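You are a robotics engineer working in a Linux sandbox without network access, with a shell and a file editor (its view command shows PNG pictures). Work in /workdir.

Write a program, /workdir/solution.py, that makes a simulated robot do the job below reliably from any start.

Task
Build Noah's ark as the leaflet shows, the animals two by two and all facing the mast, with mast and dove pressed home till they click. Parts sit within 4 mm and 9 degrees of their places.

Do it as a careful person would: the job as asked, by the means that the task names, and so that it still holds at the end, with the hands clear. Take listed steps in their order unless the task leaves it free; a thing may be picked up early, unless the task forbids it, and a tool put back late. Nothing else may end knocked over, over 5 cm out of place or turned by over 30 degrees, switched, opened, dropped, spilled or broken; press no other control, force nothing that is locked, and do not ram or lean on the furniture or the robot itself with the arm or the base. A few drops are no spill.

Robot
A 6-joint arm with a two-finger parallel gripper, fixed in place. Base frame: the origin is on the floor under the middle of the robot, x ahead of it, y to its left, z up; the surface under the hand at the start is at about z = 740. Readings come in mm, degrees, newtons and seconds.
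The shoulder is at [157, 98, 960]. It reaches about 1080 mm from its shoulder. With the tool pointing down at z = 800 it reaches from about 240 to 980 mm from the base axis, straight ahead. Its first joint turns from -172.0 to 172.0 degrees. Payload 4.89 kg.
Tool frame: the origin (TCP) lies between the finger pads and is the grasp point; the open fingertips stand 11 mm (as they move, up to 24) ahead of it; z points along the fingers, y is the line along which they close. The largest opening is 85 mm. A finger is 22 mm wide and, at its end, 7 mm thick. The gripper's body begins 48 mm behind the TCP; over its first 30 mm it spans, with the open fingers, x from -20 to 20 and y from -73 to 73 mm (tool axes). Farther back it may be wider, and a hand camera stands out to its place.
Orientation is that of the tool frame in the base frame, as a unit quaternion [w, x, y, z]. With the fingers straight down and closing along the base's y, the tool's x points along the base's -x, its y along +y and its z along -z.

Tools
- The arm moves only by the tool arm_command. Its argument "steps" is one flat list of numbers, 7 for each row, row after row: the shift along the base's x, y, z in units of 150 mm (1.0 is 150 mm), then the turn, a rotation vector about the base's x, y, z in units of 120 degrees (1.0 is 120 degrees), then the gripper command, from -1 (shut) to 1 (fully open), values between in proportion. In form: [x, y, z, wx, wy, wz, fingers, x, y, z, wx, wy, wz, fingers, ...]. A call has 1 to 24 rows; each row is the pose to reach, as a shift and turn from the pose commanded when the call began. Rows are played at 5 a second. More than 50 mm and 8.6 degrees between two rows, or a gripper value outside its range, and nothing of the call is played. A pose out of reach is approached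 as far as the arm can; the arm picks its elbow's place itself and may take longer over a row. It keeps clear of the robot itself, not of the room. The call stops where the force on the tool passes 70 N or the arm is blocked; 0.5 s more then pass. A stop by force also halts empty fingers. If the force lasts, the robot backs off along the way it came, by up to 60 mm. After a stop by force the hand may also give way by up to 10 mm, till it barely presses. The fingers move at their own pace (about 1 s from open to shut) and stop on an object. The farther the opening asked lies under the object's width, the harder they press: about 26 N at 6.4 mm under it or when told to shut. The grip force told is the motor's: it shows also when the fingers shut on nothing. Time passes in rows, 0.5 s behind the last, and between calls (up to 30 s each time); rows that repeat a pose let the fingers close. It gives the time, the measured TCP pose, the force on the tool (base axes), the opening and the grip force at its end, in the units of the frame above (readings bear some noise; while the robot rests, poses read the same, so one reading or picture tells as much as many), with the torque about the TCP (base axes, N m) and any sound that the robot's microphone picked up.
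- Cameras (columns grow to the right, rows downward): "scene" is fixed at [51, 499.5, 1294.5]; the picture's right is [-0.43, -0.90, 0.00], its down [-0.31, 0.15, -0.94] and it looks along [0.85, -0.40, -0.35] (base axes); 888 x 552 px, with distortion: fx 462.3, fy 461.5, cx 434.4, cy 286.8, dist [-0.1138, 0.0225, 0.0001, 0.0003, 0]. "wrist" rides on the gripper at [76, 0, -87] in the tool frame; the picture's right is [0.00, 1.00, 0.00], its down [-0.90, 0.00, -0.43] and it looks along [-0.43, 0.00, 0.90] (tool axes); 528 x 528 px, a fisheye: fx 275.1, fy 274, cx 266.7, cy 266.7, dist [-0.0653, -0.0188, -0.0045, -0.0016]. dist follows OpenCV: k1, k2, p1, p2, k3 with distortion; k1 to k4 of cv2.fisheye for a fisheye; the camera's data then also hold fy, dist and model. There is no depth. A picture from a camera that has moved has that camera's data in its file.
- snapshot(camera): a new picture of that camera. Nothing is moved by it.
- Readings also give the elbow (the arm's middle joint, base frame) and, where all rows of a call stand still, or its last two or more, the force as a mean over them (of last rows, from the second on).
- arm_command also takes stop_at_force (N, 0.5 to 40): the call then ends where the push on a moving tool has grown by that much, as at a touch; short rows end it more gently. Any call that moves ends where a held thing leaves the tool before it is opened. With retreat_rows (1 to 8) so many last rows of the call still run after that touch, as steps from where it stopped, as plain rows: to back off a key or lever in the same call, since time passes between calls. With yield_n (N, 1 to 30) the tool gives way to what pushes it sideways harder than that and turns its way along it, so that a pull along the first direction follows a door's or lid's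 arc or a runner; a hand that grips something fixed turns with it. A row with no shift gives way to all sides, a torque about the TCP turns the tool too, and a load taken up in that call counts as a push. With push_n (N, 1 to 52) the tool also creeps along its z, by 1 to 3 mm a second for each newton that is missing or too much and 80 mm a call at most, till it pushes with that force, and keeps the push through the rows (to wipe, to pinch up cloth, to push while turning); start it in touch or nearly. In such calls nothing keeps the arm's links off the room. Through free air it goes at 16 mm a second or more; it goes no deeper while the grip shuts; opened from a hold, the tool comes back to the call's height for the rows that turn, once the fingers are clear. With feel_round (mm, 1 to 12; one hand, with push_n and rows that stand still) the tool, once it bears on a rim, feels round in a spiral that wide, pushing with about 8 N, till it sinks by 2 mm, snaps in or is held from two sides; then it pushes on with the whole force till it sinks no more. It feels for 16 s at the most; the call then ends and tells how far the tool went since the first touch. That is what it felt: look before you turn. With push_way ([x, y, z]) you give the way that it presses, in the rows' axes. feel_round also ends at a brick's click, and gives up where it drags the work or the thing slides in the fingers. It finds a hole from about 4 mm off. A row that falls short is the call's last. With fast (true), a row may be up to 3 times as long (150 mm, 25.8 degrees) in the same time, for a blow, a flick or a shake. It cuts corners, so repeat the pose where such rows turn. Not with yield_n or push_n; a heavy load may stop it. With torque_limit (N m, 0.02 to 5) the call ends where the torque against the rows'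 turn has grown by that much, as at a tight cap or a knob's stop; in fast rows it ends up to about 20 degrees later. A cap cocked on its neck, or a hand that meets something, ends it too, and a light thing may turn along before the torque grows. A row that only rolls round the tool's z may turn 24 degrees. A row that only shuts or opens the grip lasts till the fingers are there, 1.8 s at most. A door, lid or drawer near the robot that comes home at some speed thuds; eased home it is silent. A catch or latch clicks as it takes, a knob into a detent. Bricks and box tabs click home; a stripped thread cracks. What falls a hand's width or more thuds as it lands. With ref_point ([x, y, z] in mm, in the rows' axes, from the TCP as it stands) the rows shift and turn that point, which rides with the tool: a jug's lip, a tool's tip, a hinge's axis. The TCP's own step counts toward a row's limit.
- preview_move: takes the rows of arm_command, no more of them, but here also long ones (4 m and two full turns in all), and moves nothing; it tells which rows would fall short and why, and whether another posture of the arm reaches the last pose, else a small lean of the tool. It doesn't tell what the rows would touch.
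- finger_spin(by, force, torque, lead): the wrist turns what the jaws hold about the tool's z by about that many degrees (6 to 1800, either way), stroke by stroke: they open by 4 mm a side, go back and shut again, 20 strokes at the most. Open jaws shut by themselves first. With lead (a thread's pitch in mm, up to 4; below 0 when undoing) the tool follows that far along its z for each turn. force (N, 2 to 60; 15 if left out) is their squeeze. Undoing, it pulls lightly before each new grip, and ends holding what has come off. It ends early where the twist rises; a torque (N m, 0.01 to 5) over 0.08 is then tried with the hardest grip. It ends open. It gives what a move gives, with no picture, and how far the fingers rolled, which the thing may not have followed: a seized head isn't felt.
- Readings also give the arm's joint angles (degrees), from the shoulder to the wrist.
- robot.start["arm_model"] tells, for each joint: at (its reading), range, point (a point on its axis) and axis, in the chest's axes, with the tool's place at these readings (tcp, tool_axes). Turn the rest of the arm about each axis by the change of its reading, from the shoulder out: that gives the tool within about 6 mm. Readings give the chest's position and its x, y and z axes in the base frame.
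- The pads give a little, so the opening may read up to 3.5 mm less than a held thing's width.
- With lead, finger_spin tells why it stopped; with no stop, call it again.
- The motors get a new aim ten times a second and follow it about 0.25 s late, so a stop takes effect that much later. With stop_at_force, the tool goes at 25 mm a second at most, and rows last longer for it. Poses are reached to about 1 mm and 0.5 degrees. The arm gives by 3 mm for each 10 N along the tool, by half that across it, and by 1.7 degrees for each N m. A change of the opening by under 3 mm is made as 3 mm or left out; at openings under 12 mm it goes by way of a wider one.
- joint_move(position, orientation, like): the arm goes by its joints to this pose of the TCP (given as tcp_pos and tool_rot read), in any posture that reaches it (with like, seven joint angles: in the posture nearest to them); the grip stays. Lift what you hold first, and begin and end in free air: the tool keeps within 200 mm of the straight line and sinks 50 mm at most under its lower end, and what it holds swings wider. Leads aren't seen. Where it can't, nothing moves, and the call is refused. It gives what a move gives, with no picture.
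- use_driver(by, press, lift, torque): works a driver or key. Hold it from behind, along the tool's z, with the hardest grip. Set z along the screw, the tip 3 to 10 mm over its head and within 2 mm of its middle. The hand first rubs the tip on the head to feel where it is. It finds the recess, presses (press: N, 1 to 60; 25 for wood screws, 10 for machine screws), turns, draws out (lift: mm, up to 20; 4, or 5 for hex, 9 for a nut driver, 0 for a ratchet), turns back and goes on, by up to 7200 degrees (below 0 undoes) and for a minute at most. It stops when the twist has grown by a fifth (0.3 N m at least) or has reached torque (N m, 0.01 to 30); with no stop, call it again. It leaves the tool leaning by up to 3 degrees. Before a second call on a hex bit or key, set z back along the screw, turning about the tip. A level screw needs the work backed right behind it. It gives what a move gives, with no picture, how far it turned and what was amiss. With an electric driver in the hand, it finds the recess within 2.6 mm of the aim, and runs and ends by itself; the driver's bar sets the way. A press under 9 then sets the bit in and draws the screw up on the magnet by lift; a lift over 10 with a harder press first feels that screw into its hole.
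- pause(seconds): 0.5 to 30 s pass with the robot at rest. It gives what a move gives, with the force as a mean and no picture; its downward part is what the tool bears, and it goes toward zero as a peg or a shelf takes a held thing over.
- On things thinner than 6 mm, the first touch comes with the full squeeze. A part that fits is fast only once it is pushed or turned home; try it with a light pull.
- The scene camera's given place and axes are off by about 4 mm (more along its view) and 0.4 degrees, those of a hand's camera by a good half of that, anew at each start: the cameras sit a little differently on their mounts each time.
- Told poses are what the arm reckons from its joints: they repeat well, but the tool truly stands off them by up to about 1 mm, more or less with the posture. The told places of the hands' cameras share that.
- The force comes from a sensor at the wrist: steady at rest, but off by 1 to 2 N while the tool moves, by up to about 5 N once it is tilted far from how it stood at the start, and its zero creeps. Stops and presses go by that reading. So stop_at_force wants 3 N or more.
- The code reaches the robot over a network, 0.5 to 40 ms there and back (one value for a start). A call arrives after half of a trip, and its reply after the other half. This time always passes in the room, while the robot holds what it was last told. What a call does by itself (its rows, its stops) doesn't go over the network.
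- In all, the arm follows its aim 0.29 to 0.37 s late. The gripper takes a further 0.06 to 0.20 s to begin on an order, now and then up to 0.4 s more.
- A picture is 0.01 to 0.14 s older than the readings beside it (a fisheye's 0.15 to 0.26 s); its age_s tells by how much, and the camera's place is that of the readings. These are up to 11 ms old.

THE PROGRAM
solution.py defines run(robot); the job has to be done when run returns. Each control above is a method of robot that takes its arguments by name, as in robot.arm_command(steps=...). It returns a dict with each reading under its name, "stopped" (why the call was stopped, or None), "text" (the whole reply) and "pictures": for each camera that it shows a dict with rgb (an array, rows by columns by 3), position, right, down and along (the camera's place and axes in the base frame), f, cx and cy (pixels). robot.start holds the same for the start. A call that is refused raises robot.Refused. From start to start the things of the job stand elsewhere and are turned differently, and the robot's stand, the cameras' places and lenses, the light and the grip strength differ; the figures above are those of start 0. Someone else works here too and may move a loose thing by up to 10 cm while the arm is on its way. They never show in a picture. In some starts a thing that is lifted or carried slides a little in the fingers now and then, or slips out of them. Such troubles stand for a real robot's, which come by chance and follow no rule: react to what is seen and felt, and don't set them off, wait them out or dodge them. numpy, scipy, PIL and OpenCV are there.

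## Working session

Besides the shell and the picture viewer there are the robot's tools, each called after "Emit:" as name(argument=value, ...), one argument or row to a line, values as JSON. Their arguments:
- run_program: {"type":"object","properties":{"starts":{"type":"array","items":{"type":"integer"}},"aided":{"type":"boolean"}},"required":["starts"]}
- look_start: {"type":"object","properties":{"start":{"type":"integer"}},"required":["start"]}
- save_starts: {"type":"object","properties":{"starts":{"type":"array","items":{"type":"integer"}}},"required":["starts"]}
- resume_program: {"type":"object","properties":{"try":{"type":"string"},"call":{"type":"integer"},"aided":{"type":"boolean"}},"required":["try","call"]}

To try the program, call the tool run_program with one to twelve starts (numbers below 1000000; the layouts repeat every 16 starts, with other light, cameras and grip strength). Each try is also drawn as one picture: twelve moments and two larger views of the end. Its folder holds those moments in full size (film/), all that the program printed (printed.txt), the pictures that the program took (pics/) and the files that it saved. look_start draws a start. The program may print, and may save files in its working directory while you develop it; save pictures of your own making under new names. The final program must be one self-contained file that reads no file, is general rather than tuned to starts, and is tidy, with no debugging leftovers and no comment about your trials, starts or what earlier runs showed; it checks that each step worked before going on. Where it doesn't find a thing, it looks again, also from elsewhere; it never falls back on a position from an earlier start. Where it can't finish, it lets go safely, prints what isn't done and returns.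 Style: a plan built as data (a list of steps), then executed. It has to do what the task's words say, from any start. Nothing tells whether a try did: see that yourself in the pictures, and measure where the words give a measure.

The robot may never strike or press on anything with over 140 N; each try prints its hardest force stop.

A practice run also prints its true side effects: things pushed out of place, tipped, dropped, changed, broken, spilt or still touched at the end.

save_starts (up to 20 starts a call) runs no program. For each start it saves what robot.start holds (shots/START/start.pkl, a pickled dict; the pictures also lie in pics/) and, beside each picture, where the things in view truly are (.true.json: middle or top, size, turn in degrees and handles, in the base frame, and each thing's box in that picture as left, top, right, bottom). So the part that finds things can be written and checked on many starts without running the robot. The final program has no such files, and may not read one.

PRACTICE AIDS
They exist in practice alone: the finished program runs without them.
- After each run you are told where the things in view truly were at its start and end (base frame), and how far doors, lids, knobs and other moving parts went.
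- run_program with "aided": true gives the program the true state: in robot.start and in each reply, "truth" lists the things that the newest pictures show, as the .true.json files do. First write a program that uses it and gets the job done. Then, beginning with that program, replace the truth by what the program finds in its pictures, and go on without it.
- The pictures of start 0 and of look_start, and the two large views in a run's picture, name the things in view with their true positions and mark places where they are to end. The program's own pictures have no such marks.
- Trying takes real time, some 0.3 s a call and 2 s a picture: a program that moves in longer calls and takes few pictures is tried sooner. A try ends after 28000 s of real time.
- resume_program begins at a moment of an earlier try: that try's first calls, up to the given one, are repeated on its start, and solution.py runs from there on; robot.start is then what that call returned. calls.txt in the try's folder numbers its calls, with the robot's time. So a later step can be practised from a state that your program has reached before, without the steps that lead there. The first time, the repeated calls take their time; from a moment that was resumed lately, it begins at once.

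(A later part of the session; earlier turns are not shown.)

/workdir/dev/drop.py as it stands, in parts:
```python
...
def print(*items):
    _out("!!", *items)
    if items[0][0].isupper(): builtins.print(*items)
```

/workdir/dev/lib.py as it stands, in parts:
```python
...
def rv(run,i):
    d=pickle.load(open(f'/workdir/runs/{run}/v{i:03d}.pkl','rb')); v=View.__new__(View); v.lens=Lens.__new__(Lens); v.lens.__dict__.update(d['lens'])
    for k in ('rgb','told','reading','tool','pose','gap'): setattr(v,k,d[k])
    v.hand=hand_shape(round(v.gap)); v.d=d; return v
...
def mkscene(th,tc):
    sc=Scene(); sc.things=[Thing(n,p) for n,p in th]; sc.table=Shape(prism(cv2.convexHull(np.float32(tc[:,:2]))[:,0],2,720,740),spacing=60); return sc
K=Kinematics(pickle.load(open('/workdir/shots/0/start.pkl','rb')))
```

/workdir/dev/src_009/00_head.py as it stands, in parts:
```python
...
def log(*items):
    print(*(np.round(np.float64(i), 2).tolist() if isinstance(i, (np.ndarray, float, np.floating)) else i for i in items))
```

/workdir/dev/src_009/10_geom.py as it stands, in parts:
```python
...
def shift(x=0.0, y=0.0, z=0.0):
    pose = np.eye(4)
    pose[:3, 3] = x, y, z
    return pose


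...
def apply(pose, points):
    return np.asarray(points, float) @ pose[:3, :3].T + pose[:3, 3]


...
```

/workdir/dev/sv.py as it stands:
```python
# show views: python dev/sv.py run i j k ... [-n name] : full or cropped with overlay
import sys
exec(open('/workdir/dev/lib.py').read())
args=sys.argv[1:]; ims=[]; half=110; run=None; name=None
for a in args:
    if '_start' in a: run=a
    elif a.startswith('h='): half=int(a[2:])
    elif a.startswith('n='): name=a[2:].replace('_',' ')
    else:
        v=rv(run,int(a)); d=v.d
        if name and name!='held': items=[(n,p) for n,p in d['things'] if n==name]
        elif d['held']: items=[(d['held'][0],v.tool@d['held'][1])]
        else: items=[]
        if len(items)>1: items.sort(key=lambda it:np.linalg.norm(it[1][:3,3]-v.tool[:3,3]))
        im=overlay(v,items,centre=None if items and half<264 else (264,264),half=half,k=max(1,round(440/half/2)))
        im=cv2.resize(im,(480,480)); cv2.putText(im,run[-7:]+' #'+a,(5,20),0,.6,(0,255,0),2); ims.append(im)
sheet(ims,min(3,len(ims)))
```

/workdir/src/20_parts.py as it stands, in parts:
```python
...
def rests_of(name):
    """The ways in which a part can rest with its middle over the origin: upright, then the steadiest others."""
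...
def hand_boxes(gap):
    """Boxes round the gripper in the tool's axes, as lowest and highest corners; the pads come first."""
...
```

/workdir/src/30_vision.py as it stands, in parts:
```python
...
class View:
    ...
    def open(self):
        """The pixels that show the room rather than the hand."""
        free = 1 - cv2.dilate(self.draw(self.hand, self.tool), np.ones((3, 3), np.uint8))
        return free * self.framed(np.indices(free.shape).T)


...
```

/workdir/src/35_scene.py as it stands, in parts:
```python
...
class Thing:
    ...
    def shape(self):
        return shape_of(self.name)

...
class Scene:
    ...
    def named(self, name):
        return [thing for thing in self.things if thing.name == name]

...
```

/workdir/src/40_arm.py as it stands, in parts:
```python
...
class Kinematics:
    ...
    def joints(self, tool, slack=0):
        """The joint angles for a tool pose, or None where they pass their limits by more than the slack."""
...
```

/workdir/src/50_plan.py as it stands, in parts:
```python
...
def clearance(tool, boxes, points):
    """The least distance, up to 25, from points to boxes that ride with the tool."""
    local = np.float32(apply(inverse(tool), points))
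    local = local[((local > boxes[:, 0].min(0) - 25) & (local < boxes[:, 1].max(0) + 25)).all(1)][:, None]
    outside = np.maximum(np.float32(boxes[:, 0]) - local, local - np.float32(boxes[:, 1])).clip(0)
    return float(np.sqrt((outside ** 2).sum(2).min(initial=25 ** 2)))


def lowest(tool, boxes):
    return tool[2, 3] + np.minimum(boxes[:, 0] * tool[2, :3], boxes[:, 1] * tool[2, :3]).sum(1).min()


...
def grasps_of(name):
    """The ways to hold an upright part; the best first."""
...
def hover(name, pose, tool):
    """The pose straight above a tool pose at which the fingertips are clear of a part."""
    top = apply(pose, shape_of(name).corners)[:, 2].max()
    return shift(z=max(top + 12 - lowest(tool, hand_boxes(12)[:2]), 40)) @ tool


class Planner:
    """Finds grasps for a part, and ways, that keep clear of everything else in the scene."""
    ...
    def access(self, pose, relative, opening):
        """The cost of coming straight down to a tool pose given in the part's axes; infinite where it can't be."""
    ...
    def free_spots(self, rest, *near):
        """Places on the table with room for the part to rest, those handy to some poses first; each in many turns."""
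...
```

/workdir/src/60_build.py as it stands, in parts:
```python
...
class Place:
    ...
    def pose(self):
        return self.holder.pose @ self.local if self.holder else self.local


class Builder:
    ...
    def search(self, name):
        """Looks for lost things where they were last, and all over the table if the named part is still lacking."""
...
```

```bash
cd /workdir && ls runs | head -30; grep -h "roof" runs/*_start1/log.txt | cut -c1-200; cat > dev/t19.py <<'EOF'
exec(open('/workdir/dev/lib.py').read())
def load(run,i):
    d=rv(run,i).d; sc=mkscene(d['things'],d['table'])
    for t,h in zip(sc.things,d['holders']): t.holder=sc.things[h] if h>=0 else None
    return sc
sc=load('012_start17',54); th=sc.named('roof')[0]; P=Planner(sc,K,th)
print(K.root, th.pose[:3,3], np.linalg.norm(th.pose[:2,3]-K.root[:2]))
for g in grasps_of('roof'):
    tool=th.pose@g.approach; above=hover('roof',th.pose,tool)
    ok=[K.joints(e) is not None for e in (tool,above,shift(z=25)@above)]
    if any(ok): print(g.tool[:3,3],g.approach[:3,2],g.exact,ok,P.access(th.pose,g.approach,g.opening), lowest(tool,hand_boxes(g.opening))-740, clearance(tool,hand_boxes(g.opening),P.points))
EOF
timeout 200 python dev/t19.py | cut -c1-200 | head -50
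```

```text
002_start0
003_start0
004_start0
005_start1
005_start13
005_start15
005_start4
005_start6
005_start9
006_start0
007_start0
008_start1
008_start2
008_start3
009_start10
009_start11
009_start12
009_start13
009_start14
009_start15
009_start4
009_start5
009_start6
009_start7
009_start8
009_start9
010_start6
011_start6
012_start16
012_start17
[ 59.9   0.1 960.1] [1090.35  -69.93  740.03] 1032.8281661884037
[51.1   0.   60.67] [-0.77  0.   -0.64] True [False, True, True] inf 36.6831170803398 25.0
[51.1  -0.   60.67] [-0.77  0.   -0.64] True [False, True, True] inf 28.84473436354267 6.95088529586792
[ 8.92  0.   62.58] [-0.56 -0.26 -0.79] False [True, True, True] 0 39.442845915370185 25.0
[ 8.92 -0.   62.58] [-0.56 -0.26 -0.79] False [True, True, True] 0 39.442845915370185 25.0
[11.1   0.   60.67] [-0.69 -0.32 -0.64] False [True, True, True] 0 38.90576116883915 25.0
[11.1  -0.   60.67] [-0.69 -0.32 -0.64] False [True, True, True] 0 28.844734336070246 18.086502075195312
[28.92  0.   62.58] [-0.56 -0.26 -0.79] False [True, True, True] 0 39.442845921875914 25.0
[28.92 -0.   62.58] [-0.56 -0.26 -0.79] False [True, True, True] 0 39.442845921875914 25.0
[-8.9   0.   60.67] [-0.69 -0.32 -0.64] False [True, True, True] 0 38.90576116233342 25.0
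[-8.9  -0.   60.67] [-0.69 -0.32 -0.64] False [True, True, True] 0 28.844734329564517 25.0
[31.1   0.   60.67] [-0.69 -0.32 -0.64] False [True, True, True] 0 38.90576117534499 25.0
[31.1  -0.   60.67] [-0.69 -0.32 -0.64] False [True, True, True] 1.1078900600963393 28.84473434257609 6.435234069824219
[48.92  0.   62.58] [-0.56 -0.26 -0.79] False [True, True, True] 0 39.44284592838176 25.0
[48.92 -0.   62.58] [-0.56 -0.26 -0.79] False [True, True, True] 0 39.44284592838176 14.869584083557129
[-28.9    0.    60.67] [-0.69 -0.32 -0.64] False [True, True, True] 0 38.90576115582758 25.0
[-28.9   -0.    60.67] [-0.69 -0.32 -0.64] False [True, True, True] 0 28.844734323058674 25.0
[51.1   0.   60.67] [-0.69 -0.32 -0.64] False [True, True, True] 0 38.905761181850835 25.0
[51.1  -0.   60.67] [-0.69 -0.32 -0.64] False [True, True, True] inf 28.844734349081932 0.0grep: runs/*_start1/log.txt: No such file or directory
```

```bash
cd /workdir && cat >> dev/lib.py <<'EOF'
def load(run,i):
    d=rv(run,i).d; sc=mkscene(d['things'],d['table'])
    for t,h in zip(sc.things,d['holders']): t.holder=sc.things[h] if h>=0 else None
    return sc
def plan_map(sc,pts=(),f='v/a.jpg',ret=False):
    im=np.full((800,1000,3),255,np.uint8); P=lambda p:np.int32(np.c_[500-p[:,1]*.6,800-p[:,0]*.6])
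    cv2.polylines(im,[cv2.convexHull(P(sc.table.corners))],True,(0,0,0))
    for t in sc.things:
        c=P(apply(t.pose,t.shape.corners)); cv2.polylines(im,[cv2.convexHull(c)],True,(255,0,0)); cv2.putText(im,t.name[:4],tuple(c.mean(0).astype(int).tolist()),0,.35,(0,0,0))
    for p in pts: cv2.circle(im,tuple(P(np.array([p]))[0].tolist()),4,(0,0,255),-1)
    if ret: return im
    cv2.imwrite('/workdir/'+f,im)
EOF
cat > dev/t19.py <<'EOF'
exec(open('/workdir/dev/lib.py').read())
sc=load('012_start17',54); th=sc.named('roof')[0]; P=Planner(sc,K,th)
sp=[s[0][:3,3] for s in P.free_spots(rests_of('roof')[0],th.pose)]; print(sp)
g=sc.named('giraffe')[0]
sp2=[s[0][:3,3] for s in Planner(sc,K,g).free_spots(rests_of('giraffe')[0],g.pose)]; print(sp2)
plan_map(sc,sp+sp2)
EOF
timeout 200 python dev/t19.py | cut -c1-300 | head -50
```

```text
[array([1390.,  200.,  740.]), array([1395.,  130.,  740.])]
[array([627.5, 420. , 740. ]), array([762.5, 360. , 740. ]), array([522.5, 315. , 740. ]), array([522.5, 240. , 740. ]), array([567.5, 380. , 740. ]), array([692.5, 380. , 740. ])]
```

View /workdir/v/a.jpg

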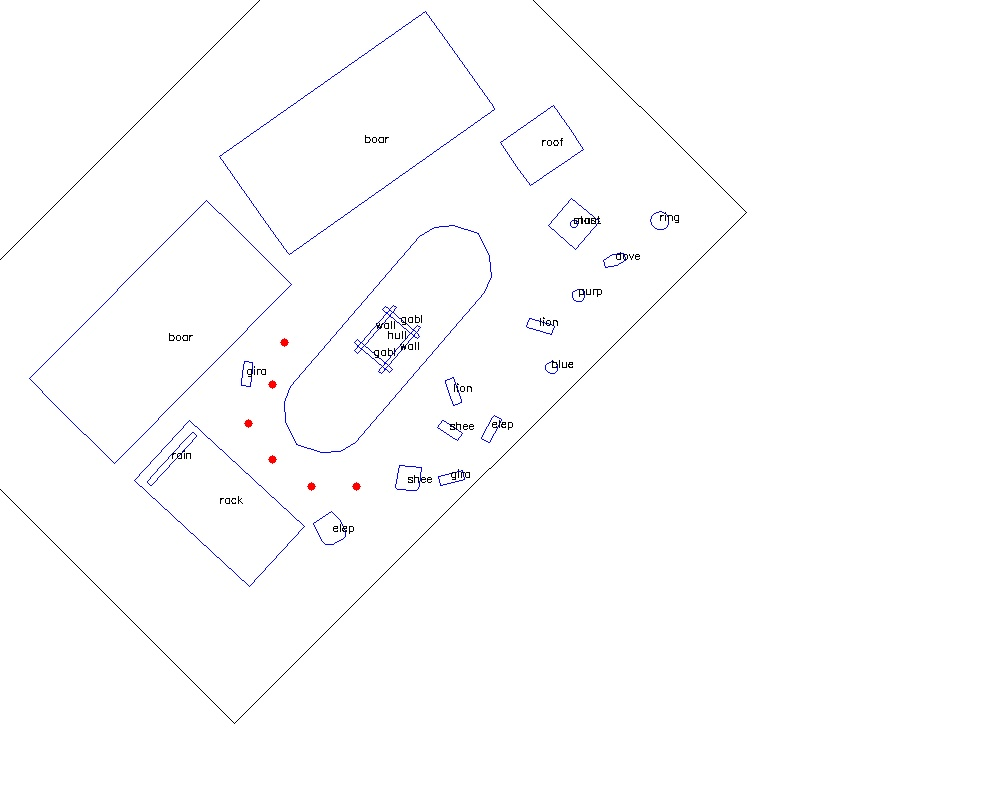

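```bash
cd /workdir && cat > dev/sh.sh <<'EOF'
# short log: sh dev/sh.sh 012_start16
cut -c1-150 /workdir/runs/$1/log.txt | sed -n '/ t [0-9]/,$p' | grep -vE "^   (grip|feel|refit|pushed|ease|eyes|heard)|in hand|^(#[0-9]+ )+ +(refit|stowed)|^  stowed|placed .* [0-2]\.[0-9]+$|True$" | sed 's/-0\.0/0/g; s/\.0,/,/g; s/\.0\]/]/g'
EOF
for s in 16 18 19; do echo == $s; sh dev/sh.sh 012_start$s | head -90; done
```

```text
== 16
DROPPED gable 7 16
LOST gable [710.19, 162.72, 841.07]
!! gable: it is not in the fingers
  found gable [640.46, 287.76, 751.16] 138.18 [0.19, -0.98, 02] 0.92
gable t 132.6 grasp [-7.39, -15.34, 36.9] 73.8 8.05 [590, -21.9, 743] [0, -1, 0] False
gable t 169.9 grasp [0, -16.24, 34.52] 76 12.87 [630, 90, 740] [0, 0, 1] False
#27 LOST lion [646.63, 302.02, 763.79]
#30 #31 #32   found lion [610.66, 339.17, 747.03] 38.3 [0, -1, 0] 0.95
wall t 304.1 grasp [43.06, 0, 44.13] 6 10.25 [590, 15, 740] [0, 0, 1] False
DROPPED wall 29 30
LOST wall [725.56, 90.2, 883.09]
!! wall: it is not in the fingers
wall t 373.0 grasp [43.06, 0, 44.13] 6 10.25 [590, 15, 740] [0, 0, 1] False
LOST wall [756.25, 482.38, 764.56]
!! wall: the fingers missed it
#46 #47 #48 #49 LOST elephant [586.73, -192, 764.11]
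  found wall [725.31, 90.91, 805.59] 91.11 [0, 0, 1] 0.94
  found elephant [586.86, -192.01, 764.11] 158.42 [0, 0, 1] 0.88
DROPPED giraffe 19 27
LOST giraffe [715.92, 17.64, 885.9]
!! giraffe: it is not in the fingers
#67 #68 #69   found giraffe [567.48, 76.84, 747.03] 105.84 [0, -1, 0] 0.93
giraffe t 596.5 grasp [-2.6, -19.74, 37] 30 2.72 [607.5, -46.97, 747] [0, -1, 0] False
giraffe t 624.8 grasp [-2.6, -18.91, 46.01] 30 8.35 [643.75, -112.83, 740] [0, 0, 1] False
LOST giraffe [645, -115, 781.97]
!! giraffe: it is not where it was seen
#75 #76 #77   found giraffe [657.18, -128.95, 747.04] -98.25 [0, -1, 0] 0.98
giraffe t 676.9 grasp [-2.6, -19.5, 33.91] 30 3.85 [587.5, -26.97, 747] [0, -1, 0] False
giraffe t 708.3 grasp [-2.6, -18.91, 46.01] 30 8.35 [642.17, -43.75, 740] [0, 0, 1] False
DROPPED elephant 9 23
LOST elephant [664.78, 19.33, 900.87]
!! elephant: it is not in the fingers
#89 LOST sheep [584.23, -83.86, 759.99]
#90 #91   found elephant [505.51, 11.51, 747.02] -154.05 [0, -1, 0] 0.93
  found sheep [568.31, -87.57, 759.97] 4.47 [0, 0, 1] 0.89
elephant t 842.3 grasp [0.4, -17.88, 38.98] 43 8.34 [574.46, 69.69, 740] [0, 0, 1] False
STOP stopped in row 21: the held thing left the tool; the commanded pose is now the measured one 6.8 None
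LOST elephant [550.01, 55.69, 782.52]
!! elephant: it is not in the fingers
#93 #94 #95   found elephant [526.17, 125.82, 747.01] -61.94 [0, -1, 0] 0.93
elephant t 884.9 grasp [0.4, -18.91, 36.09] 43 9.46 [609.46, 70.31, 740] [0, 0, 1] False
lion t 937.2 grasp [0.2, -18.85, 43.04] 43.5 9.95 [614.72, 70, 740] [0, 0, 1] False
STOP stopped in row 18: the held thing left the tool; the commanded pose is now the measured one 0.0 thud
LOST lion [645.76, 120.03, 901.05]
!! lion: it is not in the fingers
#104 #105 #106   found lion [633.08, 204.11, 760.25] 84.02 [-0.99, 0, 0.11] 0.94
lion t 1000.7 grasp [-13.32, 0, 30.11] 14 1.4 [610, -28.63, 757.89] [-0.99, 0, 0.11] False
lion t 1031.8 grasp [-9.54, 0, 37.54] 14 6.73 [639.86, -109.76, 740] [0, 0, 1] False
STOP stopped in row 24: the held thing left the tool; the commanded pose is now the measured one 0.0 None
LOST lion [639.77, -109.71, 810.03]
!! lion: it is not in the fingers
#110 #111 #112   found lion [600.83, -121.18, 747.02] -105.64 [0, 1, 0] 0.95
lion t 1068.2 grasp [8, 17.59, 23.7] 47.5 2.76 [621.63, 10.71, 747] [0, 1, 0] False
lion t 1102.0 grasp [0.2, 17.83, 45.93] 43.5 8.83 [639.76, -110.14, 740] [0, 0, 1] False
DROPPED blue doll 13 21
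LOST blue doll [710.4, 252.14, 870.96]
!! blue doll: it is not in the fingers
#135 #136 #137   found blue doll [618.61, 263.7, 750.15] 178.33 [1, 0, 0] 0.95
blue doll t 1323.0 grasp [17.76, 0, 28.72] 20.5 8.58 [655, 325, 740] [0, 0, 1] False
DROPPED mast 2 9
LOST mast [738.19, -132.7, 840.93]
!! mast: it is not in the fingers
DROPPED dove 1 22
LOST dove [521.78, -139.97, 929.84]
!! dove: it is not in the fingers
#156 #157 #158   found dove [522.57, -140.3, 760.6] 171.12 [0, 0, 1] 0.92
DROPPED rainbow 16 18
LOST rainbow [811.44, 92.47, 841.13]
!! rainbow: it is not in the fingers
  found rainbow [961.67, -110.61, 796.3] 157.65 [1, 0, 08] 0.77
!! rainbow: there is no way to grasp it
!! Not in place: rainbow
== 18
wall t 178.5 grasp [-43.06, 0, 44.13] 6 10.25 [545, 245, 740] [0, 0, 1] False
DROPPED roof 22 23
LOST roof [654.18, 338.36, 882.11]
!! roof: it is not in the fingers
#31 #32 #33   found roof [651.73, 336.26, 841.86] -45.81 [0.06, 04, 1] 0.62
LOST roof [651.73, 336.26, 841.86]
!! roof: it is not where it was seen
#35 #36 #37   found roof [651.48, 336.28, 841.91] -46.1 [0.05, 02, 1] 0.63
LOST roof [651.48, 336.28, 841.91]
!! roof: it is not where it was seen
#39 #40 #41   found roof [651.67, 336.33, 842.12] -46.12 [0.05, 02, 1] 0.62
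LOST roof [651.67, 336.33, 842.12]
!! roof: it is not where it was seen
#43 #44 #45   found roof [651.56, 336.27, 841.82] -46.08 [0.05, 02, 1] 0.62
LOST roof [651.56, 336.27, 841.82]
!! roof: it is not where it was seen
#47 #48 #49   found roof [651.62, 336.36, 841.9] -46.08 [0.05, 02, 1] 0.63
LOST roof [651.62, 336.36, 841.9]
!! roof: it is not where it was seen
#51 #52 #53   found roof [651.59, 336.33, 842.08] -46.12 [0.05, 02, 1] 0.62
LOST roof [651.59, 336.33, 842.08]
!! roof: it is not where it was seen
#55 #56 #57   found roof [651.56, 336.16, 841.68] -46.19 [0.05, 02, 1] 0.63
LOST roof [651.56, 336.16, 841.68]
!! roof: it is not where it was seen
#59 #60 #61   found roof [651.56, 336.38, 841.98] -46.16 [0.05, 02, 1] 0.62
LOST roof [651.56, 336.38, 841.98]
!! roof: it is not where it was seen
#63 #64 #65   found roof [651.58, 336.3, 842.07] -46.12 [0.05, 02, 1] 0.62
LOST roof [651.58, 336.3, 842.07]
!! roof: it is not where it was seen
#67 #68 #69   found roof [651.53, 336.15, 841.51] -46.13 [0.05, 02, 1] 0.63
LOST roof [651.53, 336.15, 841.51]
!! roof: it is not where it was seen
#71 #72 #73   found roof [651.45, 336.27, 841.94] -46.19 [0.05, 02, 1] 0.63
LOST roof [651.45, 336.27, 841.94]
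!! roof: it is not where it was seen
#75 #76 #77   found roof [651.52, 336.15, 841.64] -46.28 [0.04, 02, 1] 0.63
DROPPED elephant 13 17
LOST elephant [609.21, 417.46, 841.04]
!! elephant: it is not in the fingers
#85 #86 #87   found elephant [585.78, 435.82, 793.04] -32.1 [0, -1, 0] 0.86
elephant t 891.1 grasp [2, -17.51, 24] 48 2.34 [557.59, 265.55, 747] [0, -1, 0] False
elephant t 924.2 grasp [0.4, -17.88, 38.98] 43 8.34 [609.46, 195.31, 740] [0, 0, 1] False
DROPPED elephant 5 13
LOST elephant [578.8, 342.33, 886.11]
!! elephant: it is not in the fingers
#96 #97 #98   found elephant [556.37, 256.11, 747.02] 114.9 [0, -1, 0] 0.89
elephant t 1025.2 grasp [0.4, -18.29, 31] 43 2.71 [449.45, 302.59, 747] [0, -1, 0] False
elephant t 1056.0 grasp [0.4, -17.88, 38.98] 43 8.34 [549.38, 250, 740] [0, 0, 1] False
DROPPED purple doll 17 25
LOST purple doll [538.9, 457.03, 886.13]
!! purple doll: it is not in the fingers
#120 #121 #122   found purple doll [523.66, 368.83, 796.16] -40.45 [1, 0, 0] 0.91
purple doll t 1267.7 grasp [17.76, 0, 28.72] 20.5 8.58 [475, 330, 740] [0, 0, 1] False
!! Not in place: roof
== 19
DROPPED gable 8 17
LOST gable [575.98, 333.48, 841.17]
!! gable: it is not in the fingers
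#17 #18 LOST elephant [648.4, 37.03, 764.11]
  found gable [443.57, 371.8, 776.97] 173.65 [0, 0, 1] 0.93
  found elephant [649.16, 37.09, 764.09] -147.12 [0, 0, 1] 0.71
wall t 220.8 grasp [43.06, 0, 44.13] 6 10.25 [540, 575, 740] [0, 0, 1] False
DROPPED roof 26 33
LOST roof [655.36, 326.99, 912.12]
!! roof: it is not in the fingers
#35 #36 LOST elephant [649.16, 37.09, 764.09]
#37   found elephant [649.05, 36.81, 764.09] -146.12 [0, 0, 1] 0.75
#38 #39 #40 #41 #42 #43 #44 #45 #46 #47 #48 #49 #50 #51 !! roof: it is not to be found
#54 #55 #56 #57 flat hull 0.72
#59 #60 #61 LOST elephant [649.05, 36.81, 764.09]
#62 flat hull 0.72
#64 #65 #66 #67 flat hull 0.72
!! giraffe: its place is not to be seen
#69 LOST giraffe [635, 150, 781.97]
#70 #71   found roof [693.63, 327.24, 836.22] -67.59 [-0.97, -0.22, 07] 0.74
  found giraffe [649.83, 158.49, 758.29] 30.88 [-1, 0, 0.07] 0.92
  found elephant [648.23, 37.16, 764.12] -146.86 [0, 0, 1] 0.87
giraffe t 567.6 grasp [-11.49, 0, 39] 14 1.47 [707.96, 65, 757.96] [-1, 0, 0.07] False
#72 LOST elephant [648.23, 37.16, 764.12]
#74 #75 #76   found elephant [648.25, 37.2, 764.12] -146.77 [0, 0, 1] 0.88
giraffe t 620.7 grasp [-11.49, 0, 39] 14 1.47 [666.41, 108.98, 757.96] [-1, 0, 0.07] False
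giraffe t 662.1 grasp [-11.49, 0, 39] 14 1.47 [707.96, 65, 757.96] [-1, 0, 0.07] False
giraffe t 694.9 grasp [-11.49, 0, 39] 14 1.47 [666.41, 108.98, 757.96] [-1, 0, 0.07] False
giraffe t 729.9 grasp [-11.49, 0, 39] 14 1.47 [707.96, 65, 757.96] [-1, 0, 0.07] False
giraffe t 762.8 grasp [-11.49, 0, 39] 14 1.47 [666.41, 108.98, 757.96] [-1, 0, 0.07] False
giraffe t 795.4 grasp [-11.49, 0, 39] 14 1.47 [707.96, 65, 757.96] [-1, 0, 0.07] False
giraffe t 830.3 grasp [-11.49, 0, 39] 14 1.47 [666.41, 108.98, 757.96] [-1, 0, 0.07] False
giraffe t 863.9 grasp [-11.49, 0, 39] 14 1.47 [707.96, 65, 757.96] [-1, 0, 0.07] False
giraffe t 897.2 grasp [-11.49, 0, 39] 14 1.47 [666.41, 108.98, 757.96] [-1, 0, 0.07] False
giraffe t 931.5 grasp [-11.49, 0, 39] 14 1.47 [707.96, 65, 757.96] [-1, 0, 0.07] False
giraffe t 966.0 grasp [-7.54, 0, 48.54] 14 6.64 [660, 117.5, 740] [0, 0, 1] False
DROPPED elephant 11 24
LOST elephant [617.76, 299.86, 930.77]
!! elephant: it is not in the fingers
#103 #104 #105   found elephant [626.7, 215.85, 764.11] -97.01 [0, 0, 1] 0.84
lion t 1098.5 grasp [0, 0, 38.49] 14 0.0 [594.72, 140, 740] [0, 0, 1] False
DROPPED lion 17 20
LOST lion [722.94, 213.69, 841.27]
!! lion: it is not in the fingers
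#118 #119 #120   found lion [738.1, 196.62, 801.85] -50.65 [-0.92, 01, 0.4] 0.81
lion t 1213.7 grasp [-7.93, 0, 38.91] 14 5.6 [604.72, 180, 740] [0, 0, 1] False
DROPPED purple doll 12 20
LOST purple doll [538.83, 441.84, 886.3]
!! purple doll: it is not in the fingers
#138 #139 #140   found purple doll [564.2, 268.53, 750.13] 102.19 [1, 0, 0] 0.86
blue doll t 1383.4 grasp [2.88, 0.77, 42.08] 20.5 1.5 [480, 290, 740] [0, 0, 1] False
blue doll t 1411.0 grasp [0, 0, 40.32] 20.5 0.0 [450, 345, 740] [0, 0, 1] False
!! purple doll: there is no way to grasp it
blue doll t 1459.4 grasp [0, 0, 40.32] 20.5 0.0 [448.32, 343.43, 740] [0, 0, 1] False
DROPPED blue doll 9 17
LOST blue doll [496.23, 443.98, 871.07]
!! blue doll: it is not in the fingers
#158 #159 #160   found blue doll [479.49, 408.07, 815.63] 2.37 [0, 0, 1] 0.85
DROPPED ring 8 15
LOST ring [733.38, 182.4, 957.15]
!! ring: it is not in the fingers
#173 #174 #175   found ring [625.6, 136.77, 748] 0.43 [0, 0, 1] 0.94
DROPPED dove 14 20
LOST dove [773.36, 199.4, 956.93]
!! dove: it is not in the fingers
#180 #181 #182   found dove [749.75, 114.26, 760.6] -73.9 [0, 0, 1] 0.88
DROPPED rainbow 17 20
LOST rainbow [688.27, 375.39, 841.01]
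!! rainbow: it is not in the fingers
!! rainbow: it is not to be found
!! gable: it is out of place
LOST gable [669.99, 308.33, 812.9]
!! wall: it is out of place
LOST wall [663.66, 352.96, 805.5]
   placed giraffe [04, -0.97, 1.63] 3.06
!! Not in place: gable, wall, roof, giraffe, purple doll, rainbow
```

```bash
cd /workdir && grep -h "^wall t" runs/009*/log.txt | grep False | cut -c1-120; timeout 100 python dev/sv.py 012_start18 h=264 n=roof 31 33 34 012_start19 35 36 37
```

```text
(no output)
```

View /workdir/v/a.jpg

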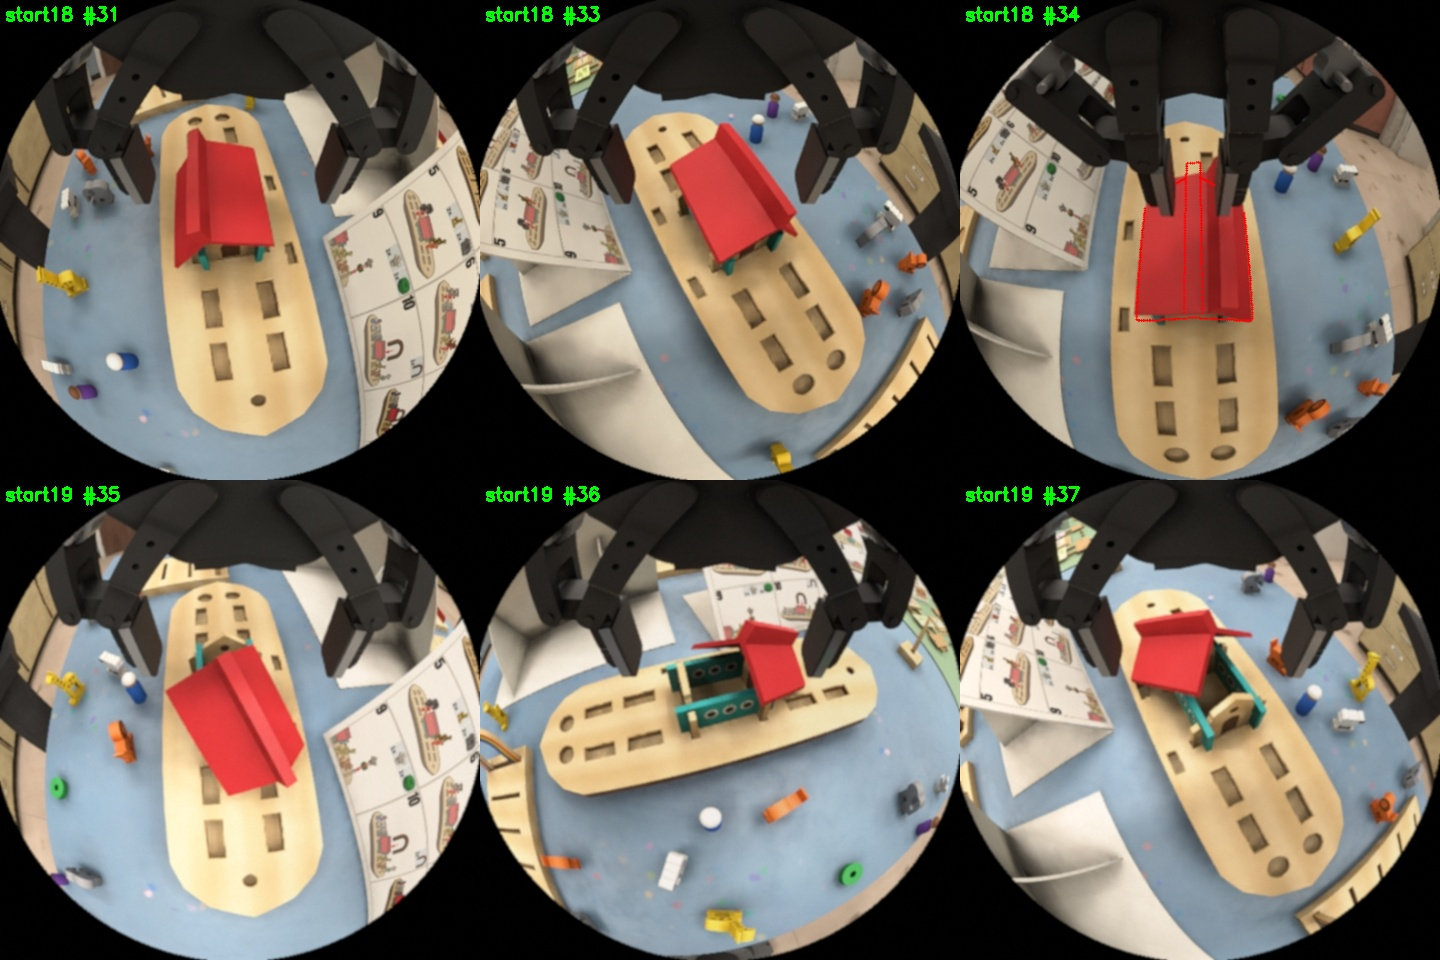

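```bash
cd /workdir && grep -h "^wall t" runs/009*/log.txt | cut -d' ' -f5-9 | sort | uniq -c; python - <<'EOF'
import glob,re
for f in sorted(glob.glob('/workdir/runs/012*/log.txt')):
    L=open(f).read().split('\n'); 
    for i,l in enumerate(L):
        if ' t ' in l and l.endswith('False') and 'grasp' in l and not l.startswith('wall') and not (l.startswith('giraffe') and '740.0]' not in l):
            out=[l.split(' t ')[0], re.search(r'grasp (\[.*?\] \S+ \S+)',l)[1], 'UP' if '740.0]' in l else '']
            for m in L[i+1:i+8]:
                if 'grasp' in m: break
                if 'grip' in m: out.append('g'+m.split()[1])
                if 'in hand' in m: out.append(m.split('in hand')[1])
                if 'feel' in m: out.append(m.split('feel 0 0')[1])
                if '!!' in m: out.append(m)
            print(f[-10:-8],' '.join(out)[:230])
EOF
grep -n -B14 -A3 "place is not to be seen" runs/012_start19/log.txt | cut -c1-150
```

```text
      1 [-0.0, 0.0, 44.44] 0.0 [617.15,
      1 [-0.0, 0.0, 44.44] 0.0 [631.46,
      1 [-0.0, 0.0, 44.44] 0.0 [640.47,
      1 [-0.0, 0.0, 44.44] 0.0 [646.93,
      1 [-0.0, 0.0, 44.44] 0.0 [653.5,
      1 [-0.0, 0.0, 44.44] 0.0 [660.25,
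      1 [-0.0, 0.0, 44.44] 0.0 [668.75,
      1 [-0.0, 0.0, 44.44] 0.0 [678.4,
      1 [-0.0, 0.0, 44.44] 0.0 [680.66,
      1 [-0.0, 0.0, 44.44] 0.0 [684.22,
      1 [-0.0, 0.0, 44.44] 0.0 [695.99,
      1 [-0.0, 0.0, 44.44] 0.0 [696.04,
      1 [-0.0, 0.0, 44.44] 0.0 [696.95,
      1 [-0.0, 0.0, 44.44] 0.0 [719.23,
      1 [-0.0, 0.0, 44.44] 0.0 [732.65,
      1 [-0.0, 0.0, 44.44] 0.0 [732.76,
      1 [-0.0, 0.0, 44.44] 0.0 [735.86,
      1 [-0.0, 0.0, 44.44] 0.0 [767.91,
      1 [-0.0, 0.0, 44.44] 0.0 [770.89,
      1 [-0.0, 0.0, 44.44] 0.0 [773.34,
      1 [-0.0, 0.0, 44.44] 0.0 [810.92,
      1 [-0.0, 0.0, 44.44] 0.0 [817.78,
      1 [-0.0, 0.0, 44.44] 0.0 [819.99,
      1 [-0.0, 0.0, 44.44] 0.0 [869.72,
      2 [-43.06, 0.0, 44.13] 10.25 [405.0,
      1 [-43.06, 0.0, 44.13] 10.25 [470.0,
      1 [-43.06, 0.0, 44.13] 10.25 [560.0,
      1 [43.06, 0.0, 44.13] 10.25 [380.0,
      1 [43.06, 0.0, 44.13] 10.25 [425.0,
      1 [43.06, 0.0, 44.13] 10.25 [470.0,
      1 [43.06, 0.0, 44.13] 10.25 [500.0,
      1 [43.06, 0.0, 44.13] 10.25 [575.0,
      1 [43.06, 0.0, 44.13] 10.25 [615.0,
      1 [43.06, 0.0, 44.13] 10.25 [670.0,
      1 [43.06, 0.0, 44.13] 10.25 [675.0,
16 gable [-7.39, -15.34, 36.9] 73.8 8.05  g74.0  0.44 0.49 [0.38, -0.72, -1.33] [-0.11, 3.51, -0.25] 0.78 True  True [-0.4, -0.2, 1.3] [-0.31, -0.13, 0.24]
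16 gable [-0.0, -16.24, 34.52] 76 12.87 UP g76.0  -0.44 0.86 [0.6, -0.26, -0.95] [0.06, 2.07, 0.2] 0.84 False  True [2.7, 0.6, 1.4] [0.14, 0.28, 1.65]
16 giraffe [-2.6, -18.91, 46.01] 30 8.35 UP g30.0  -1.06 0.27 [-2.51, 0.3, -1.49] [0.36, -1.68, -0.03] 0.33 False  True [2.4, 1.2, 0.5] [-0.59, 0.02, 4.4]
16 giraffe [-2.6, -18.91, 46.01] 30 8.35 UP g30.0  0.15 0.47 [0.26, -0.15, 1.03] [1.37, -2.17, 0.31] 0.63 True  True [-0.3, 1.6, 1.5] [0.37, 0.19, 1.76]
16 elephant [0.4, -17.88, 38.98] 43 8.34 UP g42.4 !! elephant: it is not in the fingers
16 elephant [0.4, -18.91, 36.09] 43 9.46 UP g42.4  -2.6 0.71 [-0.9, -0.21, -0.89] [0.1, -0.77, -0.52] 0.8 False  True [2.5, 1.2, 1.0] [-0.23, 0.24, 2.85]
16 lion [0.2, -18.85, 43.04] 43.5 9.95 UP g42.8  -1.61 0.7 [-1.4, 0.3, 1.2] [-0.01, -1.28, 0.04] 0.82 False  True [2.1, 0.4, 1.8] [0.54, -0.58, 0.53]
16 lion [-13.32, 0.0, 30.11] 14 1.4  g14.0  -1.16 0.82 [-0.63, -0.31, -2.35] [0.04, -0.07, 0.32] 0.81 False  True [-0.4, 1.2, 0.2] [0.18, -0.25, 0.05]
16 lion [-9.54, 0.0, 37.54] 14 6.73 UP g14.0 !! lion: it is not in the fingers
16 lion [8.0, 17.59, 23.7] 47.5 2.76  g47.6  0.25 0.72 [-0.1, -0.63, -0.24] [-0.15, 0.95, -0.1] 0.73 False  True [-0.2, 1.3, 0.2] [-0.72, -0.23, 0.06]
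16 lion [0.2, 17.83, 45.93] 43.5 8.83 UP g42.8  -0.09 0.83 [0.46, -0.2, -0.12] [0.02, 0.38, 0.05] 0.83 False  True [-0.1, 2.4, 0.5] [0.34, -0.09, 1.01]
16 blue doll [17.76, 0.0, 28.72] 20.5 8.58 UP g20.8  0.19 0.8 [-1.52, -0.23, 3.34] [-0.28, 0.27, -0.05] 0.89 False  True [0.8, 3.1, 0.6] [0.05, -0.37, -0.25]
17 gable [-0.0, -11.88, 36.44] 76 7.86 UP g76.0  0.06 0.86 [-0.77, -0.22, -0.25] [0.05, 0.28, 0.09] 0.89 False  True [0.4, -2.0, 0.7] [0.01, 0.45, 1.43]
17 gable [11.97, 0.0, 41.9] 6 4.93  g6.1  0.26 1.0 [0.64, -0.11, 0.62] [0.29, 0.35, -0.07] 1.0 False  True [-1.1, -0.4, 1.2] [0.6, -0.18, -0.1]
17 gable [9.5, 0.0, 57.5] 6 7.18 UP g6.1  1.76 0.78 [-0.65, -0.23, 2.45] [-0.04, -0.4, 0.22] 0.86 False  True [-0.9, 0.9, 2.1] [0.98, -0.2, -1.07]
17 elephant [2.0, 17.51, 24.0] 48 2.34  g48.3  -0.09 0.79 [0.29, -0.5, 0.18] [0.03, 0.28, 0.32] 0.78 False  True [-0.5, -0.9, 0.5] [-1.08, 0.23, -0.21]
17 elephant [0.4, 17.88, 38.98] 43 8.34 UP g42.4  -0.62 0.35 [1.67, 0.42, -3.67] [0.25, 6.62, -0.04] 0.43 False  True [-0.6, -2.0, 1.3] [0.07, -0.57, 2.8]
17 lion [0.2, -18.21, 38.0] 43.5 3.2  g42.9  0.16 0.7 [0.52, 0.03, 2.34] [-0.04, -2.76, 0.05] 0.73 False  True [-0.8, -0.6, 0.2] [-0.2, -0.19, 0.29]
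17 lion [0.2, -17.83, 45.93] 43.5 8.83 UP g42.9  -0.08 0.83 [-0.23, -0.36, -0.45] [0.04, 0.63, 0.05] 0.85 False  True [0.3, -0.7, 1.5] [-0.4, -0.32, 1.1]
17 sheep [-2.0, -18.86, 19.4] 38.7 2.48  g39.2  0.94 0.79 [0.45, -0.28, 1.89] [-0.03, -0.64, -0.26] 0.77 False  True [-0.8, -0.8, 0.7] [0.19, 0.14, -0.02]
17 sheep [1.4, -18.17, 39.27] 40 8.61 UP g32.8 !! sheep: the fingers missed it
17 sheep [1.4, -18.17, 39.27] 40 8.61 UP g0.0 !! sheep: the fingers missed it
17 blue doll [16.49, 0.0, 31.42] 20.5 7.46 UP g20.8  -0.04 0.8 [2.93, -0.15, -0.85] [-0.04, 4.76, 0.04] 0.9 False  True [-0.1, -1.6, 2.0] [-0.64, 0.18, 1.03]
18 elephant [2.0, -17.51, 24.0] 48 2.34  g48.4  -0.18 0.84 [0.2, -0.28, -0.2] [-0.04, 0.78, -0.15] 0.83 False  True [0.3, -1.3, 1.7] [-0.37, -0.09, 0.15]
18 elephant [0.4, -17.88, 38.98] 43 8.34 UP g42.4  -0.75 0.39 [1.7, -0.76, -0.49] [-0.45, 0.18, 0.05] 0.47 False  True [-1.4, -0.7, 1.2] [0.06, -0.04, 2.21]
18 elephant [0.4, -18.29, 31.0] 43 2.71  g42.4  2.26 0.35 [-1.82, 0.79, 1.93] [0.04, -3.21, -0.55] 0.45 False  True [-0.2, -0.7, 0.9] [0.15, 0.25, 0.22]
18 elephant [0.4, -17.88, 38.98] 43 8.34 UP g42.4  -0.39 0.37 [1.81, -0.85, -0.65] [-0.36, 1.5, 0.13] 0.47 False  True [-0.7, -0.3, 0.0] [-0.06, -0.02, 2.32]
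18 purple doll [17.76, 0.0, 28.72] 20.5 8.58 UP g20.9  -0.34 0.74 [-1.67, 0.08, 3.17] [-0.11, -0.95, 0.02] 0.8 False  True [-0.5, 0.4, 1.8] [-0.11, 0.38, -0.09]
19 giraffe [-7.54, 0.0, 48.54] 14 6.64 UP g14.0  0.22 0.86 [0.63, -0.03, 0.24] [0.13, 0.69, 0.18] 0.88 False  True [0.1, -0.5, 0.2] [0.09, -0.33, 0.87]
19 lion [-0.0, 0.0, 38.49] 14 0.0 UP g14.0  0.41 0.81 [0.09, -0.03, -0.41] [0.15, 2.92, 0.28] 0.84 False  True [-0.5, -0.1, 1.6] [0.56, -0.88, 0.24]
19 lion [-7.93, 0.0, 38.91] 14 5.6 UP g14.0  0.58 0.88 [-0.09, 0.09, 1.22] [-0.11, -2.65, 0.03] 0.89 False  True [-0.5, 0.6, -0.9] [0.55, 0.31, 0.43]
19 blue doll [2.88, 0.77, 42.08] 20.5 1.5 UP g20.8  1.36 0.77 [0.61, -0.12, 2.51] [0.08, -0.34, -0.01] 0.8 False  True [-0.2, -0.3, 1.8] [0.11, -0.17, 0.14]
19 blue doll [-0.0, 0.0, 40.32] 20.5 0.0 UP g20.4  0.22 0.74 [-2.47, -0.02, -1.26] [0.07, -3.49, -0.01] 0.69 False  True [0.2, -0.7, 1.2] [0.21, 0.14, -0.0]
19 blue doll [-0.0, 0.0, 40.32] 20.5 0.0 UP g20.4  -0.03 0.7 [-3.75, 0.07, -2.68] [-0.11, -4.66, -0.01] 0.62 False  True [-0.3, 0.3, 1.3] [0.0, 0.31, 0.2]
87-#38 #39 #40 #41 #42 #43 #44 #45 #46 #47 #48 #49 #50 #51 !! roof: it is not to be found
88-giraffe t 422.5 grasp [2.0, 0.0, 57.49] 14 0.0 [735.22, 281.11, 776.0] [0.0, -0.0, 1.0] True
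89-#52    refit giraffe [0.77, 0.02, 0.0] [-0.0, 0.0, -0.16] 0.85
90-   grip 14.0 14 [0.0, -0.07, 0.39] [0.4, 0.19, 0.27]
91-#53    in hand 0.33 0.3 [6.26, 0.05, 7.46] [-0.39, 4.04, -0.33] 0.47 True
92-   refit hull [2.24, -2.6, -0.0] [0.0, -0.0, 0.62] 0.51
93-#54 #55 #56 #57 flat hull 0.72
94-#58    in hand 0.01 0.47 [0.28, 0.07, 0.08] [-0.24, -1.46, -0.2] 0.47 False
95-   refit hull [-0.12, 0.22, 0.0] [-0.0, -0.0, -0.02] 0.57
96-#59 #60 #61 LOST elephant [649.05, 36.81, 764.09]
97-#62 flat hull 0.72
98-#63    in hand 0.03 0.5 [0.16, 0.08, -0.13] [-0.28, -2.3, -0.25] 0.43 False
99-   refit hull [-0.23, 0.28, 0.0] [-0.0, -0.0, -0.04] 0.56
100-#64 #65 #66 #67 flat hull 0.72
101:!! giraffe: its place is not to be seen
102-#68    in hand -0.17 0.42 [3.35, -0.02, 2.48] [-0.35, -0.97, -0.31] 0.47 False
103-   feel 0 0 False [0.1, -0.3, 0.7] [0.15, -0.42, -3.26]
104-#69 LOST giraffe [635.0, 150.0, 781.97]
```

```bash
cd /workdir && grep -n -A4 "^sheep t 14[25]" runs/012_start17/log.txt | cut -c1-150; timeout 100 python dev/sv.py 012_start17 h=100 n=sheep 136 137 140 141  012_start19 h=150 n=held 53 68
```

```text
319:sheep t 1427.6 grasp [1.4, -18.17, 39.27] 40 8.61 [568.56, 175.0, 740.0] [0.0, 0.0, 1.0] False
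320-#136    refit sheep [-0.57, 0.0, 0.88] [0.0, -0.3, -0.0] 0.84
321-   grip 32.8 40 [-1.41, -4.59, 1.52] [-0.72, 0.14, 0.74]
322-LOST sheep [513.97, 245.44, 747.0]
323-!! sheep: the fingers missed it
--
325:sheep t 1455.4 grasp [1.4, -18.17, 39.27] 40 8.61 [573.56, 175.0, 740.0] [0.0, 0.0, 1.0] False
326-#140    refit sheep [-0.33, 0.0, 0.74] [0.0, 0.43, -0.0] 0.76
327-   grip 0.0 40 [-0.9, -4.1, 0.4] [-0.09, 0.01, -0.36]
328-LOST sheep [522.42, 251.25, 747.03]
329-!! sheep: the fingers missed it
```

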